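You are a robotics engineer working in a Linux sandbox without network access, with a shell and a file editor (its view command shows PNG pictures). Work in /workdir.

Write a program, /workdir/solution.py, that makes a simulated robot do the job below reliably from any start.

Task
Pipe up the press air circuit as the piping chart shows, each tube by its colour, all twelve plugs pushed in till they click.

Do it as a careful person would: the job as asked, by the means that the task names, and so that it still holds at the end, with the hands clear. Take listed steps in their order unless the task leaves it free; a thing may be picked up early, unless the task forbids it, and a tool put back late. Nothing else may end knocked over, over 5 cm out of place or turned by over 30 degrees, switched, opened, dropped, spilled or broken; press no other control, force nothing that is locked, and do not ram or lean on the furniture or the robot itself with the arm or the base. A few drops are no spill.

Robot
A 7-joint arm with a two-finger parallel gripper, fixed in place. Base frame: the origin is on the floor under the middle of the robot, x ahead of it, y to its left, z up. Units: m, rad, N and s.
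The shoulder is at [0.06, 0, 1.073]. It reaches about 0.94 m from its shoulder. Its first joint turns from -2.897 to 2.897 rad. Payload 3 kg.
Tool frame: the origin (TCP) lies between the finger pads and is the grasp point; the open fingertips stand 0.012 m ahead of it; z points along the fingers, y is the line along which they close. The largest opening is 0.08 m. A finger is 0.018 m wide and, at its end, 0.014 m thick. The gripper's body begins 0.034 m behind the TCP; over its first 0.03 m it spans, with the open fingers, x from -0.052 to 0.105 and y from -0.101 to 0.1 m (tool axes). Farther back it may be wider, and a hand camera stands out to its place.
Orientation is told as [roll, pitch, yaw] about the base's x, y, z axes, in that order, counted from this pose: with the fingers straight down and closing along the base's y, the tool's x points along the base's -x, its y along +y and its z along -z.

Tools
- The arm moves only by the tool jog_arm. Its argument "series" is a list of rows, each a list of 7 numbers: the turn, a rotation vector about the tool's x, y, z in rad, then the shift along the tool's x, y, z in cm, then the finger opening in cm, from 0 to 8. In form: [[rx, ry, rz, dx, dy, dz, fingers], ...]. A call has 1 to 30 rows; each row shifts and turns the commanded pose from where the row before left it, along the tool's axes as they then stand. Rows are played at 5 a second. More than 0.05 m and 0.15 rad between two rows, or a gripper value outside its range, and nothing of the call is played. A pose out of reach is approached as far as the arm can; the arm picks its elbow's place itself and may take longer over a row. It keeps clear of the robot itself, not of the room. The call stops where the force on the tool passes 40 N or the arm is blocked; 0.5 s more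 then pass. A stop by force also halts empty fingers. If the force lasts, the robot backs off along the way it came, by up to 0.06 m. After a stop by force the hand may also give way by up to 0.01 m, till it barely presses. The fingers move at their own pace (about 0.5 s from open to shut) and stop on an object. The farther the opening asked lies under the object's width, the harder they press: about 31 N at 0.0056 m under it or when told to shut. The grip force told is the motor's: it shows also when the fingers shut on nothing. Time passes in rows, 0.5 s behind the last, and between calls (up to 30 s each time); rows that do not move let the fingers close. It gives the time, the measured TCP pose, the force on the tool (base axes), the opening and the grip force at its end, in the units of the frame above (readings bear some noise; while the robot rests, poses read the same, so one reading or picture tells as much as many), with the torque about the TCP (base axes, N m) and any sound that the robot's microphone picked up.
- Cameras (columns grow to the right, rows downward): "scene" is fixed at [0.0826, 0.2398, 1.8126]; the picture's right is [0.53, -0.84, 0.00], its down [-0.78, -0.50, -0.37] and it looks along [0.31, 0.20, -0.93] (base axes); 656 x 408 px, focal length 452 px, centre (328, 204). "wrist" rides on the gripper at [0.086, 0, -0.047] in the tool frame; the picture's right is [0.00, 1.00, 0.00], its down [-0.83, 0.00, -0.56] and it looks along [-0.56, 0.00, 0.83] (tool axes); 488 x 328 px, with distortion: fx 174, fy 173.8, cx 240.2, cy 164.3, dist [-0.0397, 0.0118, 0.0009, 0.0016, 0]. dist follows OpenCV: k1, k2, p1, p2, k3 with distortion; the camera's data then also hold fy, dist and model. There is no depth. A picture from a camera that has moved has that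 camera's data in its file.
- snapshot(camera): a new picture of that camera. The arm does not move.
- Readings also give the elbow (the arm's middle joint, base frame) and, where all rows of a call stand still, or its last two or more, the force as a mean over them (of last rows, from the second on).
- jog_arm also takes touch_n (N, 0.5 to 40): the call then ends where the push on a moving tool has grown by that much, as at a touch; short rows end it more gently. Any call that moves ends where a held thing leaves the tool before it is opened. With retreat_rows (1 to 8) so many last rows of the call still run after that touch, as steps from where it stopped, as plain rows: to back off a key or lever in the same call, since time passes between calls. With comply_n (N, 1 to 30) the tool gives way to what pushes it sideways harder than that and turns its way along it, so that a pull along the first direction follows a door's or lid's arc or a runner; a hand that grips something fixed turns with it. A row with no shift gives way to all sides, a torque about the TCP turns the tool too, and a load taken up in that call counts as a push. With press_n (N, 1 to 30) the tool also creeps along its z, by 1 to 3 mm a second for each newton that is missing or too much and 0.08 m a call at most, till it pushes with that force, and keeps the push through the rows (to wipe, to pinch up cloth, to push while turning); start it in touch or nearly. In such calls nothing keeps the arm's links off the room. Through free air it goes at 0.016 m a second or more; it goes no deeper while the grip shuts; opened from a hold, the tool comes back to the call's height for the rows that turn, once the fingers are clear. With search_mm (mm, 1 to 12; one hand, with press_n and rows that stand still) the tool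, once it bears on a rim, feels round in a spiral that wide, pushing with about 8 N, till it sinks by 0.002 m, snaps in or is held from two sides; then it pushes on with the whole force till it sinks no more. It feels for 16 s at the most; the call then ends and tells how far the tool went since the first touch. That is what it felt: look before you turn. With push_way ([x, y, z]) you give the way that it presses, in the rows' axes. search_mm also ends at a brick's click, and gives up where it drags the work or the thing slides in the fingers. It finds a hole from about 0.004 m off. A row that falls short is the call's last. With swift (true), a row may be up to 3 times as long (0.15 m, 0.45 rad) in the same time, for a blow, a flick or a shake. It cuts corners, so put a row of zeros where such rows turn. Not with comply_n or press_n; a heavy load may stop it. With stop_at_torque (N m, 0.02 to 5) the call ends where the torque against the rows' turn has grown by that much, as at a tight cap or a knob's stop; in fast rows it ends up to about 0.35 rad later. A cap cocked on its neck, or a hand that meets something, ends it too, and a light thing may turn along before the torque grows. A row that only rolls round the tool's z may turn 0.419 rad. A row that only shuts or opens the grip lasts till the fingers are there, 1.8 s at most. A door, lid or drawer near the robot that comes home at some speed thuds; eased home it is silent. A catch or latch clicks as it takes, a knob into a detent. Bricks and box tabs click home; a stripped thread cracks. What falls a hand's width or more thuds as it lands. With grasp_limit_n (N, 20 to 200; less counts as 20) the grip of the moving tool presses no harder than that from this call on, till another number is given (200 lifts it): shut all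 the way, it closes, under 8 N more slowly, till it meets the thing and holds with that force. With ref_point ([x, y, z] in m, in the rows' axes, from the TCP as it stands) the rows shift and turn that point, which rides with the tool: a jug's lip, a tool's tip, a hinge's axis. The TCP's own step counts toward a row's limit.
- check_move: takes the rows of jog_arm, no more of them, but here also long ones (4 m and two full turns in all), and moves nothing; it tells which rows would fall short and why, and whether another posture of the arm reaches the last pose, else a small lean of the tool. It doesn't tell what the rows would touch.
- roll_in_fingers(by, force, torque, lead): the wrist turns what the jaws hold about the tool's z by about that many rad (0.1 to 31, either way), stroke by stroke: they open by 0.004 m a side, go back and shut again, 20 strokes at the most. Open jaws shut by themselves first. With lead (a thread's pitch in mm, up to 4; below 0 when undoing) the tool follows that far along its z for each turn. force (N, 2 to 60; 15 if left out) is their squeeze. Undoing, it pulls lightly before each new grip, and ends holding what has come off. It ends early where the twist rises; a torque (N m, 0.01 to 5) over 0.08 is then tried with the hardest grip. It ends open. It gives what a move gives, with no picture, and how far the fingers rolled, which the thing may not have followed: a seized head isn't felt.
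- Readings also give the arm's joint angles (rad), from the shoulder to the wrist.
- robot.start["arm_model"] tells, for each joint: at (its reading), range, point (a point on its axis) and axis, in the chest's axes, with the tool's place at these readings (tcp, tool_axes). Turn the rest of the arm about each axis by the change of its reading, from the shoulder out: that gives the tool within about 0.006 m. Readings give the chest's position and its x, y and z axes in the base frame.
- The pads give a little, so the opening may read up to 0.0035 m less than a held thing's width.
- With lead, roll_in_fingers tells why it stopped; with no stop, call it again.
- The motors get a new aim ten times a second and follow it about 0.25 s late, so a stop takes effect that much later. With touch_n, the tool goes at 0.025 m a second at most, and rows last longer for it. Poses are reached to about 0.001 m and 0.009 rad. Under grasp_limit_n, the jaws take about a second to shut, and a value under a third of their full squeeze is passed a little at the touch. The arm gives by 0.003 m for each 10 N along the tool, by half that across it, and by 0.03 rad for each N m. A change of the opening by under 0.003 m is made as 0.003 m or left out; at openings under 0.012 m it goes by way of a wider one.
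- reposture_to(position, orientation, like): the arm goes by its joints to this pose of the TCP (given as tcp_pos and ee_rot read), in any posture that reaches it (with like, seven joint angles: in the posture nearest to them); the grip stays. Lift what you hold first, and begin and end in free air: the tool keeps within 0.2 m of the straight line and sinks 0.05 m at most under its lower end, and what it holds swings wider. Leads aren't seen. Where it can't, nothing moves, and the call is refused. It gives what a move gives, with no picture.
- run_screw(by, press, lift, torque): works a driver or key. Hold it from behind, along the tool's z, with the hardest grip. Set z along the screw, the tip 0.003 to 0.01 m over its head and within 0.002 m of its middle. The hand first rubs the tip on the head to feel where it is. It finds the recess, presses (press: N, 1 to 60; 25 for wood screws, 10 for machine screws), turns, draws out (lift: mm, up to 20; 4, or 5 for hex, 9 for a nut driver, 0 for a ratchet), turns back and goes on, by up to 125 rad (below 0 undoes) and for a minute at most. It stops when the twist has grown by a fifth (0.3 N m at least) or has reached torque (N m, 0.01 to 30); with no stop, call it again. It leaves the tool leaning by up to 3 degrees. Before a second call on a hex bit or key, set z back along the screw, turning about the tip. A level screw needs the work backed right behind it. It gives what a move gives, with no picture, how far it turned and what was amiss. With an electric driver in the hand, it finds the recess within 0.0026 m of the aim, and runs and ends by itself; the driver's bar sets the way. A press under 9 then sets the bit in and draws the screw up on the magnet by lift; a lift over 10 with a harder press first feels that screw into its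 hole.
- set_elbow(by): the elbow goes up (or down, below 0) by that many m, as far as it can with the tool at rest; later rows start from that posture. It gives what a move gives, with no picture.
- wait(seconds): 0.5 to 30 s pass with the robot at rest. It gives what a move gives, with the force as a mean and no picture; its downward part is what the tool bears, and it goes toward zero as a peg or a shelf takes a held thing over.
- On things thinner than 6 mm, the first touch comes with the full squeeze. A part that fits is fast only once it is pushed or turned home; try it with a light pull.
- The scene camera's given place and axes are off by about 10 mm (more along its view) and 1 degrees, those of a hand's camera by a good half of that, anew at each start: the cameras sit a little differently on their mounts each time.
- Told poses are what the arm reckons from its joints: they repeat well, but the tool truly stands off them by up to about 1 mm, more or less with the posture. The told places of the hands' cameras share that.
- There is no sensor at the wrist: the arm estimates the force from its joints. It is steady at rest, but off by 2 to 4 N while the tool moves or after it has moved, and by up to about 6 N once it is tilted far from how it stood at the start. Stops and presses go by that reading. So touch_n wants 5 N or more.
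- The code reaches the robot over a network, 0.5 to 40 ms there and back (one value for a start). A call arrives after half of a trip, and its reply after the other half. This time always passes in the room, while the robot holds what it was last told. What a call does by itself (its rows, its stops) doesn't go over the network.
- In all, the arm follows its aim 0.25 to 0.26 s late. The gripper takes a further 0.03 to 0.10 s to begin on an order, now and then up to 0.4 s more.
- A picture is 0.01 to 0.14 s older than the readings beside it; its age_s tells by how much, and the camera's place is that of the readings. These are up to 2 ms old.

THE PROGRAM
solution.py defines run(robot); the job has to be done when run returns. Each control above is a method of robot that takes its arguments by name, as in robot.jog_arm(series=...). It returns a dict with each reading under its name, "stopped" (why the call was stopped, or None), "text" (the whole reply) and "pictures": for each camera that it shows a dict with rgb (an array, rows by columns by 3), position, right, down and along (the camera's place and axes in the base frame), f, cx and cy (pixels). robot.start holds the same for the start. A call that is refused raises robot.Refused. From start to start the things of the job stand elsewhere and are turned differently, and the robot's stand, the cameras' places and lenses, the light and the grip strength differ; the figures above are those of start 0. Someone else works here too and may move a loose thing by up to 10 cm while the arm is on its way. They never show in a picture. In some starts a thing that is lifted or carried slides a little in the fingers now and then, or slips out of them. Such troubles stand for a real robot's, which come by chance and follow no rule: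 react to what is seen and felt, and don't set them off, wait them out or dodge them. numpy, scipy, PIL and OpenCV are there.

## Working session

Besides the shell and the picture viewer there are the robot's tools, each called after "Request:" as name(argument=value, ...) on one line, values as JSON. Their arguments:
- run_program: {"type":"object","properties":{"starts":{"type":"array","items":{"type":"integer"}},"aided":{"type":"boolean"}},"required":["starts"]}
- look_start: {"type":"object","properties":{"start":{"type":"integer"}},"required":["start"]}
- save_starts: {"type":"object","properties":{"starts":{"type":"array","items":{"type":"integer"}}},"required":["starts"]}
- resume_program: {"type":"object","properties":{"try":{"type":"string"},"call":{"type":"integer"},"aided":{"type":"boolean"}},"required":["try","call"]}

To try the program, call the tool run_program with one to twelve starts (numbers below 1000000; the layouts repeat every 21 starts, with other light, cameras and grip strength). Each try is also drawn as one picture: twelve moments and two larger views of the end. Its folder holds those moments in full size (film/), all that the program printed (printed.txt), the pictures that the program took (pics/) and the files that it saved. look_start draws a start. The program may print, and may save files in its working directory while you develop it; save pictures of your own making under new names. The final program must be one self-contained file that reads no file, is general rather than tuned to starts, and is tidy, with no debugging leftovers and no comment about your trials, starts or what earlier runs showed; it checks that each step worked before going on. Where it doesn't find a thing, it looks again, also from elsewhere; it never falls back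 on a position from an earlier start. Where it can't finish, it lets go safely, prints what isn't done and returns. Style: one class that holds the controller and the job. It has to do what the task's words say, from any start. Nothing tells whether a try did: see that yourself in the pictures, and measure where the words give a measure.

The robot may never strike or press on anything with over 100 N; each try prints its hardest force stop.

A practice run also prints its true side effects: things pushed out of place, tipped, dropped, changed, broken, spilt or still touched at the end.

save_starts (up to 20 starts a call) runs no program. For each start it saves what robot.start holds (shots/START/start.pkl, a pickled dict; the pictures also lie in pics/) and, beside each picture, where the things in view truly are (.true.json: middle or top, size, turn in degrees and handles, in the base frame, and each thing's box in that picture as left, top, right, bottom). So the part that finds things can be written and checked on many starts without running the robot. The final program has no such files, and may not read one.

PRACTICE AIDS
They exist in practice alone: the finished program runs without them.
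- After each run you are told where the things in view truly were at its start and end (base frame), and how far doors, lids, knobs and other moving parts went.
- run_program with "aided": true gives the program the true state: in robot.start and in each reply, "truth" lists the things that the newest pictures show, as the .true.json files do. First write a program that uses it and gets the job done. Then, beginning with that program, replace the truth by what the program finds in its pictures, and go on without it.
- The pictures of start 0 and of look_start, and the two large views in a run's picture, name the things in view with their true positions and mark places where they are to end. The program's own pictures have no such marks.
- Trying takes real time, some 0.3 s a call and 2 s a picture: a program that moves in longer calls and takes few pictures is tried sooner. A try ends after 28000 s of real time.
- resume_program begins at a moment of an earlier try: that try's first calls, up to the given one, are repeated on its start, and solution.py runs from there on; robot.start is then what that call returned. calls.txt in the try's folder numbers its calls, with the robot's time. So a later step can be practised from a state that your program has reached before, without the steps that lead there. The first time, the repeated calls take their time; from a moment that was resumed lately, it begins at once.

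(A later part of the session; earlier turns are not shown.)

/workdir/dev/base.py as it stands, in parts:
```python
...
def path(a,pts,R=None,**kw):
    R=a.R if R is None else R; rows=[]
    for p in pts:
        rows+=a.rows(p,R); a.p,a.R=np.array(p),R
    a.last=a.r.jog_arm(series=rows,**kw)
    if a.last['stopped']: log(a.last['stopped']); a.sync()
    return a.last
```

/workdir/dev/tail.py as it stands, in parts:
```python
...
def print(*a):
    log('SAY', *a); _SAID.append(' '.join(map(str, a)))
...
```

```bash
cd /workdir && python - <<'E'
import cv2, numpy as np
ims=[cv2.imread(f'runs/022_start4/pics/{n:03d}_wrist.png') for n in (330,344,346,413,479,1024)]
ims=[cv2.resize(i,None,fx=1.3,fy=1.3,interpolation=cv2.INTER_CUBIC) for i in ims]
cv2.imwrite('v/a.png',np.vstack([np.hstack(ims[:2]),np.hstack(ims[2:4]),np.hstack(ims[4:])]))
E
```

```text
[ WARN:0@0.007] global loadsave.cpp:275 findDecoder imread_('runs/022_start4/pics/330_wrist.png'): can't open/read file: check file path/integrity
[ WARN:0@0.007] global loadsave.cpp:275 findDecoder imread_('runs/022_start4/pics/344_wrist.png'): can't open/read file: check file path/integrity
[ WARN:0@0.007] global loadsave.cpp:275 findDecoder imread_('runs/022_start4/pics/346_wrist.png'): can't open/read file: check file path/integrity
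[ WARN:0@0.007] global loadsave.cpp:275 findDecoder imread_('runs/022_start4/pics/413_wrist.png'): can't open/read file: check file path/integrity
[ WARN:0@0.007] global loadsave.cpp:275 findDecoder imread_('runs/022_start4/pics/479_wrist.png'): can't open/read file: check file path/integrity
[ WARN:0@0.007] global loadsave.cpp:275 findDecoder imread_('runs/022_start4/pics/1024_wrist.png'): can't open/read file: check file path/integrity
Traceback (most recent call last):
  File "<stdin>", line 3, in <module>
cv2.error: OpenCV(4.12.0) /io/opencv/modules/imgproc/src/resize.cpp:4208: error: (-215:Assertion failed) !ssize.empty() in function 'resize'
```

View /workdir/v/a.png

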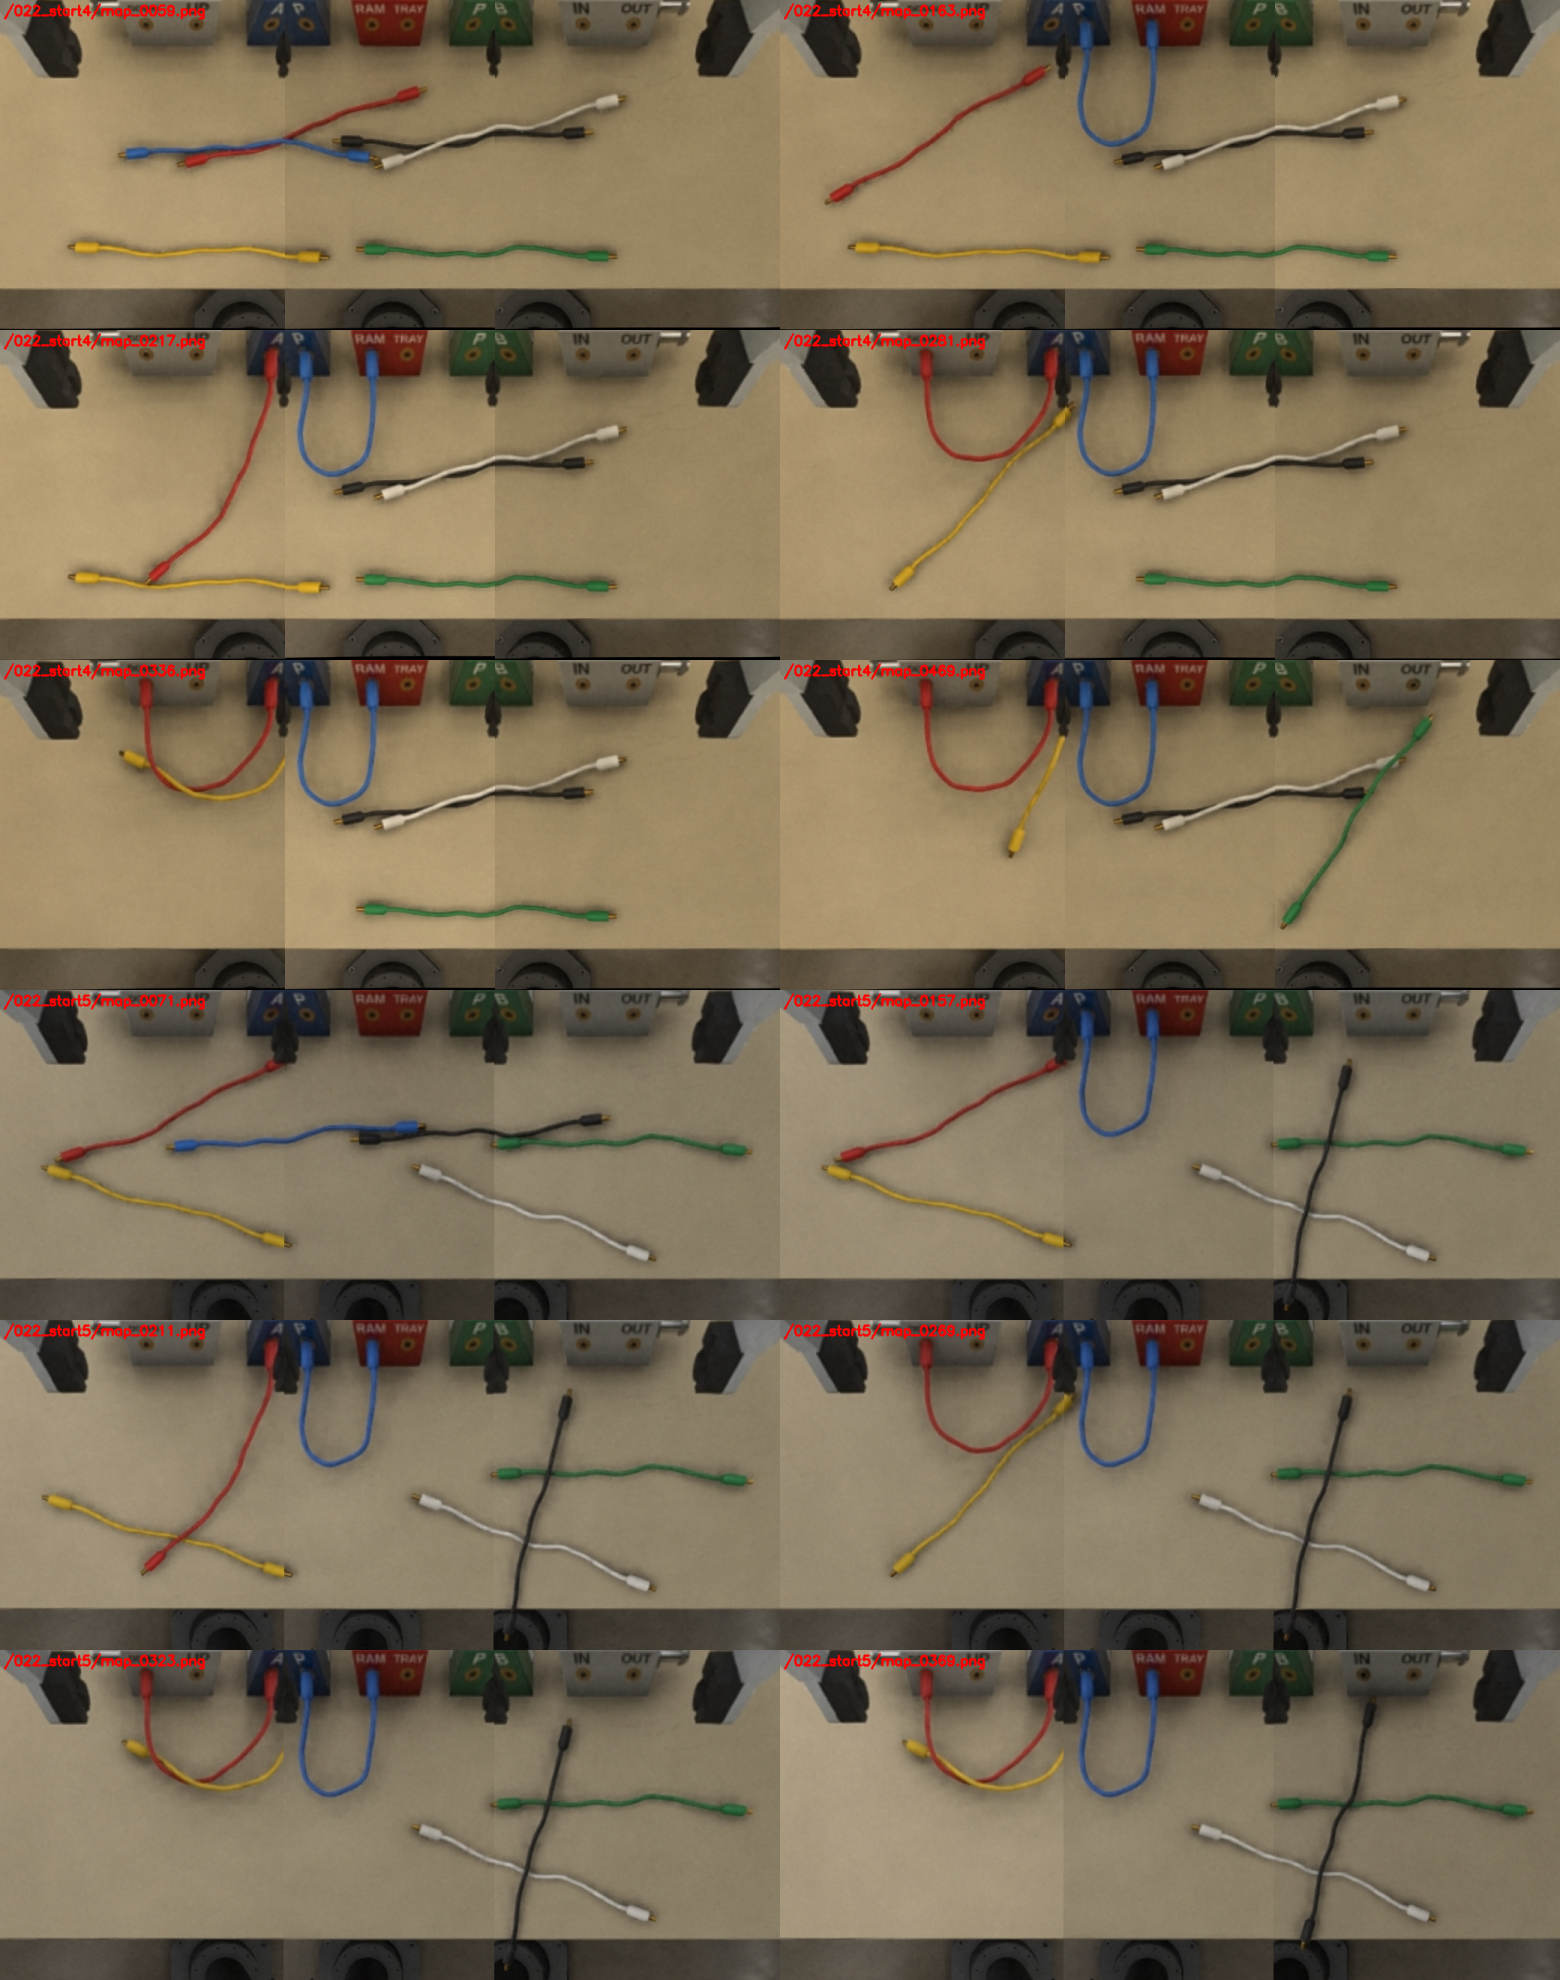

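```bash
cd /workdir && python - <<'E'
import cv2, numpy as np, glob
snaps=[int(l.split()[0]) for l in open('runs/022_start4/calls.txt') if 'snapshot' in l]
files=sorted(glob.glob('runs/022_start4/pics/*_wrist.png'))[1:]
print(len(snaps),len(files),files[:3],snaps[:3])
m=dict(zip(snaps,files))
ims=[cv2.imread(m[n]) for n in (330,344,346,413,479,1024)]
ims=[cv2.resize(i,None,fx=1.3,fy=1.3,interpolation=cv2.INTER_CUBIC) for i in ims]
cv2.imwrite('v/b.png',np.vstack([np.hstack(ims[:2]),np.hstack(ims[2:4]),np.hstack(ims[4:])]))
E
```

```text
197 197 ['runs/022_start4/pics/002_wrist.png', 'runs/022_start4/pics/003_wrist.png', 'runs/022_start4/pics/006_wrist.png'] [2, 3, 5]
```

View /workdir/v/b.png

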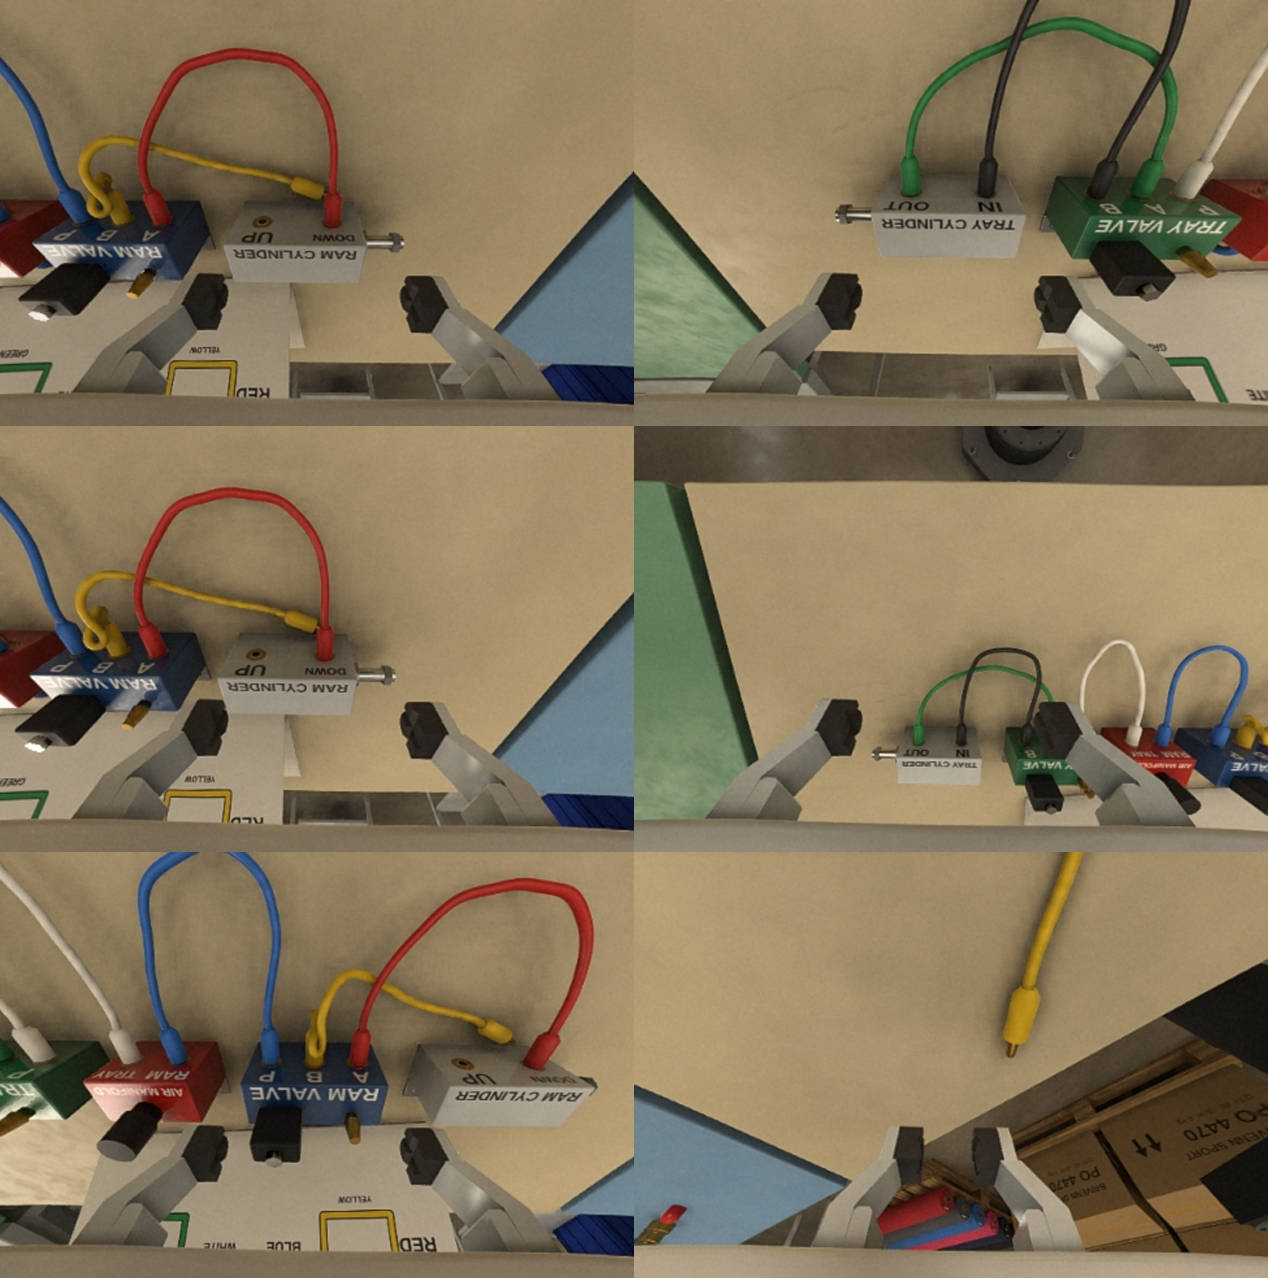

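```bash
cd /workdir && cat > dev/pics.py <<'E'
import cv2, numpy as np, glob, sys, os
d=sys.argv[1]
snaps=[int(l.split()[0]) for l in open(f'runs/{d}/calls.txt') if 'snapshot' in l]
files=sorted(glob.glob(f'runs/{d}/pics/*_wrist.png'),key=lambda f:int(os.path.basename(f).split('_')[0]))[1:]
m=dict(zip(snaps[-len(files):],files))
ims=[]
for n in map(int,sys.argv[2:]):
    i=cv2.resize(cv2.imread(m[n]),None,fx=1.3,fy=1.3,interpolation=cv2.INTER_CUBIC); cv2.putText(i,str(n),(5,20),0,0.7,(0,0,255),2); ims.append(i)
if len(ims)%2: ims.append(0*ims[0])
cv2.imwrite('v/b.png',np.vstack([np.hstack(ims[i:i+2]) for i in range(0,len(ims),2)]))
E
python dev/pics.py 022_start4 330 344 346 413 479 620
```

```text
(no output)
```

View /workdir/v/b.png

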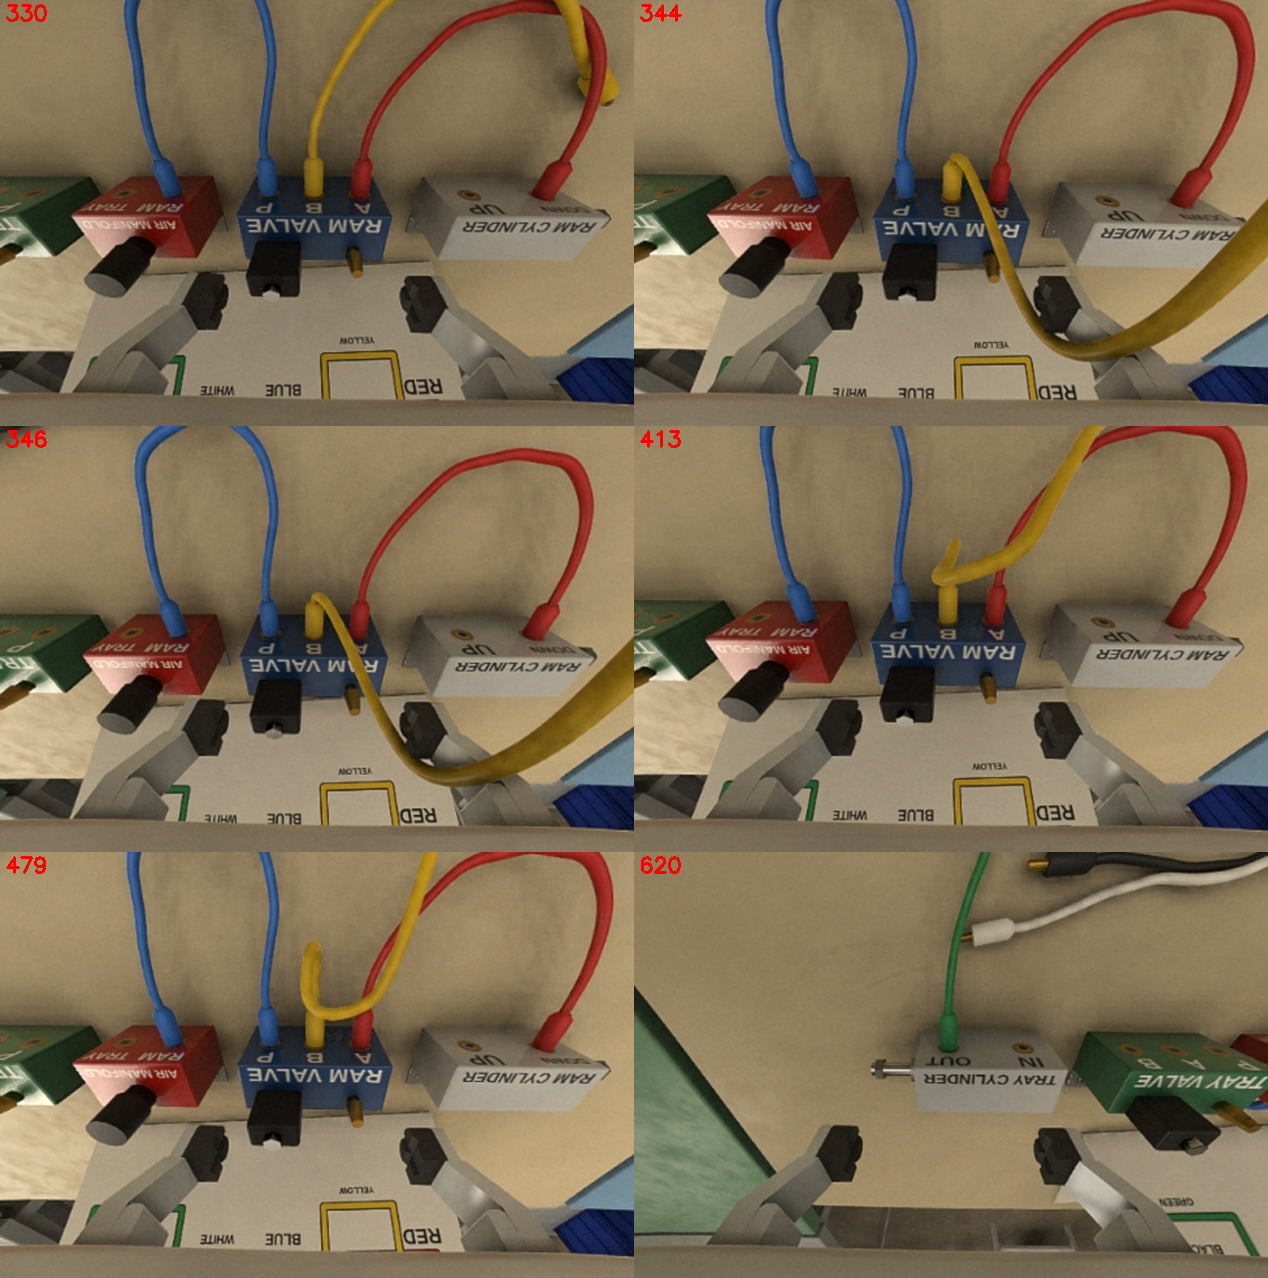

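```bash
cd /workdir && sed -n 133,150p runs/022_start4/log.txt | cut -c1-900; echo; grep -n -A6 "laying the yellow" runs/022_start5/log.txt | cut -c1-260 | head -90
```

```text
[ 310  483.9] SURVEY [ 0.77  0.92  0.4   1.23 -0.37  1.06  0.42]
[ 316  491.3] MAP -0.327 {'yellow': (1, [(-284, 267, 138, 1.38)]), 'green': (1, [(-281, -290, 270, 1.41), (-271, 33, 90, 1.36)]), 'black': (2, [(-154, 62, 102, 1.3), (-118, -259, 270, 1.29)]), 'white': (1, [(-160, 7, 108, 1.3), (-74, -303, 282, 1.27)])}
[ 316  491.3] MEASURE yellow [-284.92  267.03    7.  ] 138.0
[ 320  499.3] FIT [-285.26  265.98    7.  ] [140.84   0.  ] 437 truth 
[ 322  503.6] LOWER [-271.2  254.5   14.9  140.8   18.9    0. ] [-1.4 -0.   0.2  0.  -0.1  0. ] [1.1 1.3 2.1] 
[ 323  505.1] HELD [-271.4  254.3   15.   140.9   18.8    0. ] [-26.12  -0.    17.34] 18.8 0.0129 27.8 Q [ 0.51  0.88  0.76  2.04 -0.49  0.64 -1.7 ]
[ 324  510.4] DROP yellow False 3
[ 326  513.0] SAY TEST DROP; looking again
[ 330  517.5] GAP 3 yellow 1.0
[ 330  517.5] SURVEY [ 1.05  0.88 -0.02  1.23  0.02  1.03  0.25]
[ 336  524.9] MAP -0.327 {'yellow': (1, [(-70, 349, 66, 0.95)]), 'green': (1, [(-272, 33, 90, 1.37), (-280, -290, 270, 1.37)]), 'black': (2, [(-154, 62, 102, 1.3), (-116, -259, 276, 1.27)]), 'white': (1, [(-74, -304, 282, 1.33), (-160, 8, 108, 1.3)])}
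[ 336  524.9] SAY laying the yellow tube where its plugs are free
[ 338  532.5] LOWER [-108.2  166.    18.8  -41.2    0.     0. ] [ 0.3 -0.2  0.6  0.  -0.   0.4] [-0.6 -0.3  2.4] 
[ 340  535.1] STOPPED stopped in row 4: the held thing left the tool; the commanded pose is now the measured one
[ 340  535.1] MISS [-111.3  155.7   40.8  -21.4    0.     0. ] [ 1.   5.5 28.5 -8.3 -0.2 -0.1] [ 1.21  0.71 -0.1   1.75  0.11  0.69  0.78] time_s: 535.1 / tcp_pos: [0.3519, 0.5943, 0.8093] / ee_rot: [-0.002, 0.004, 0.267] / wrist_force: [-1.4, 0.4, -1.3] / ft_torque: [-0.12, -0.02, -0.02] / gripper_width: 0.0 / gripper_force: 22.1 / joint angles: [1.208, 0.707, -0.103, 1.749, 0.106, 0.695, 0.78] / elbow: [0.1631, 0.2469, 1.2601] / joints allow a turn about the tool's z of: [1.745, -5.061] / chest position: [0.0002, 0.0001, 1.073] / chest axes: [[1.0, 0.0, -0.0001], [0.0, 1.0, -0.0001], [0.0001, 0.0001, 1.0]] / stopped in row 4: the held thing left the tool; the commanded pose is now the measured one
[ 340  535.1] SAY stopped in row 4: the held thing left the tool; the commanded pose is now the measured one; looking again
[ 344  539.4] GAP 3 yellow 4.5
[ 346  540.7] GAP 3 yellow 5.5

141:[ 323  528.3] SAY laying the yellow tube where its plugs are free
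142-[ 325  536.0] LOWER [-111.7  167.5   18.1  -47.     0.     0. ] [ 0.5 -0.4  0.5  0.3 -0.1  0. ] [0.5 0.5 2.6] 
143-[ 326  537.3] SAY the fingers missed the yellow tube; looking again
144-[ 330  542.3] GAP 3 yellow -1.0
145-[ 330  542.3] SURVEY [ 1.22  0.53 -0.32  1.87  0.23  0.78 -0.  ]
146-[ 336  549.8] MAP -0.327 {'yellow': (1, []), 'green': (2, [(-147, -145, 96, 1.27), (-155, -472, 264, 1.24)]), 'black': (1, [(-56, -235, 342, 1.04)]), 'white': (2, [(-295, -344, 252, 1.34), (-180, -42, 72, 1.31)])}
147:[ 336  549.8] SAY laying the yellow tube where its plugs are free
148-[ 338  557.7] LOWER [-96.9 156.1  21.5 -31.1   0.    0. ] [ 0.1 -0.  -0.7  0.  -0.1  0. ] [-0.8  3.6  2.6] 
149-[ 339  559.0] SAY the fingers missed the yellow tube; looking again
150-[ 343  564.2] GAP 3 yellow -0.5
151-[ 343  564.2] SURVEY [ 1.24  0.53 -0.34  1.88  0.25  0.77 -0.02]
152-[ 349  571.8] MAP -0.327 {'yellow': (1, []), 'green': (2, [(-147, -146, 96, 1.3), (-155, -471, 264, 1.27)]), 'black': (1, [(-58, -235, 342, 1.0)]), 'white': (2, [(-295, -344, 252, 1.32), (-180, -42, 72, 1.31)])}
153-[ 349  571.8] MEASURE black [ -58.59 -235.71    7.  ] 342.0
--
266:[ 605  955.7] SAY laying the yellow tube where its plugs are free
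267-[ 607  963.0] LOWER [-112.5  168.3   17.9  -48.5    0.     0. ] [-0.6 -0.1  0.3  0.  -0.2  0.2] [-0.1  0.6  1.9] 
268-[ 608  964.4] SAY the fingers missed the yellow tube; looking again
269-[ 612  969.6] GAP 3 yellow -0.5
270-[ 612  969.6] SURVEY [ 0.78  0.52  0.15  1.87 -0.1   0.77  0.2 ]
271-[ 618  977.1] MAP -0.327 {'yellow': (1, [])}
272:[ 618  977.1] SAY laying the yellow tube where its plugs are free
273-[ 620  984.4] LOWER [-82.  147.5  24.8 -27.3   0.    0. ] [ 0.2 -0.4  0.4  0.1  0.3  0.1] [0.9 1.3 1.6] 
274-[ 623  989.8] LOWER [-82.8 143.1  26.8 -13.1   0.    0. ] [-0.9  0.2 -0.5 -0.2  0.1 -0.1] [1.  1.7 2.5] 
275-[ 627  994.2] GAP 3 yellow 0.0
276-[ 627  994.2] SURVEY [ 0.78  0.52  0.16  1.87 -0.11  0.77  0.21]
277-[ 633 1001.7] MAP -0.327 {'yellow': (1, [])}
278:[ 633 1001.7] SAY laying the yellow tube where its plugs are free
279-[ 635 1009.1] LOWER [-127.8  178.7   14.3  -63.2    0.     0. ] [-0.2 -0.8  0.7 -0.1  0.  -0.2] [-0.8  1.7  1.4] 
280-[ 638 1015.5] LOWER [-132.3  165.3   16.3  -24.8    0.     0. ] [ 0.4  0.2 -0.2  0.3  0.1 -0.3] [-2.8  0.4  0.6] 
281-[ 642 1020.5] GAP 3 yellow 0.0
282-[ 642 1020.5] SURVEY [ 0.7   0.52  0.24  1.87 -0.16  0.77  0.24]
283-[ 648 1028.1] MAP -0.327 {'yellow': (1, [(-80, 305, 48, 0.94)])}
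284:[ 648 1028.1] SAY laying the yellow tube where its plugs are free
285-[ 650 1036.1] LOWER [-151.3  227.7   12.6   70.9    0.     0. ] [ 0.1 -0.5 -0.8  0.  -0.   0. ] [-0.2  0.9 -0.7] 
286-[ 653 1043.5] LOWER [-172.2  187.9   14.6  149.4    0.     0. ] [-0.3  0.8  1.  -0.1 -0.  -0.2] [-1.3  0.1  2.2] 
287-[ 657 1051.9] GAP 3 yellow 0.0
288-[ 657 1051.9] SURVEY [ 0.7   0.52  0.25  1.87 -0.17  0.77  0.24]
289-[ 663 1059.6] MAP -0.327 {'yellow': (1, [(-240, 302, 119, 1.34)])}
290-[ 663 1059.6] MEASURE yellow [-241.    302.39    7.  ] 120.0
```

```bash
cd /workdir && python dev/pics.py 022_start4 332 334 336 330; cat dev/e1.py; ls dev
```

```text
RESUME = '/workdir/runs/016_start1/state_0152.pkl'
_g = Spy.__getattr__
def _ga(s, name):
    f = _g(s, name)
    def g(**k):
        o = f(**k)
        if name == 'jog_arm': log('J', len(k['series']), np.array(o['joint angles']), np.array(o['elbow']), o['text'][:100].replace('\n', ' / '))
        if s.n > 52: raise SystemExit
        return o
    return g
Spy.__getattr__ = _ga
_run = run
def run(robot):
    try: _run(robot)
    except SystemExit: pass
__pycache__
around.py
base.py
cal.pkl
cal10.pkl
e1.py
e2.py
gap.py
lands.py
lay.py
main_016.py
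main_018.py
main_020.py
maps.py
meas.py
pics.py
shifts.py
show.py
spots.py
sum.py
tail.py
util.py
vis.py
```

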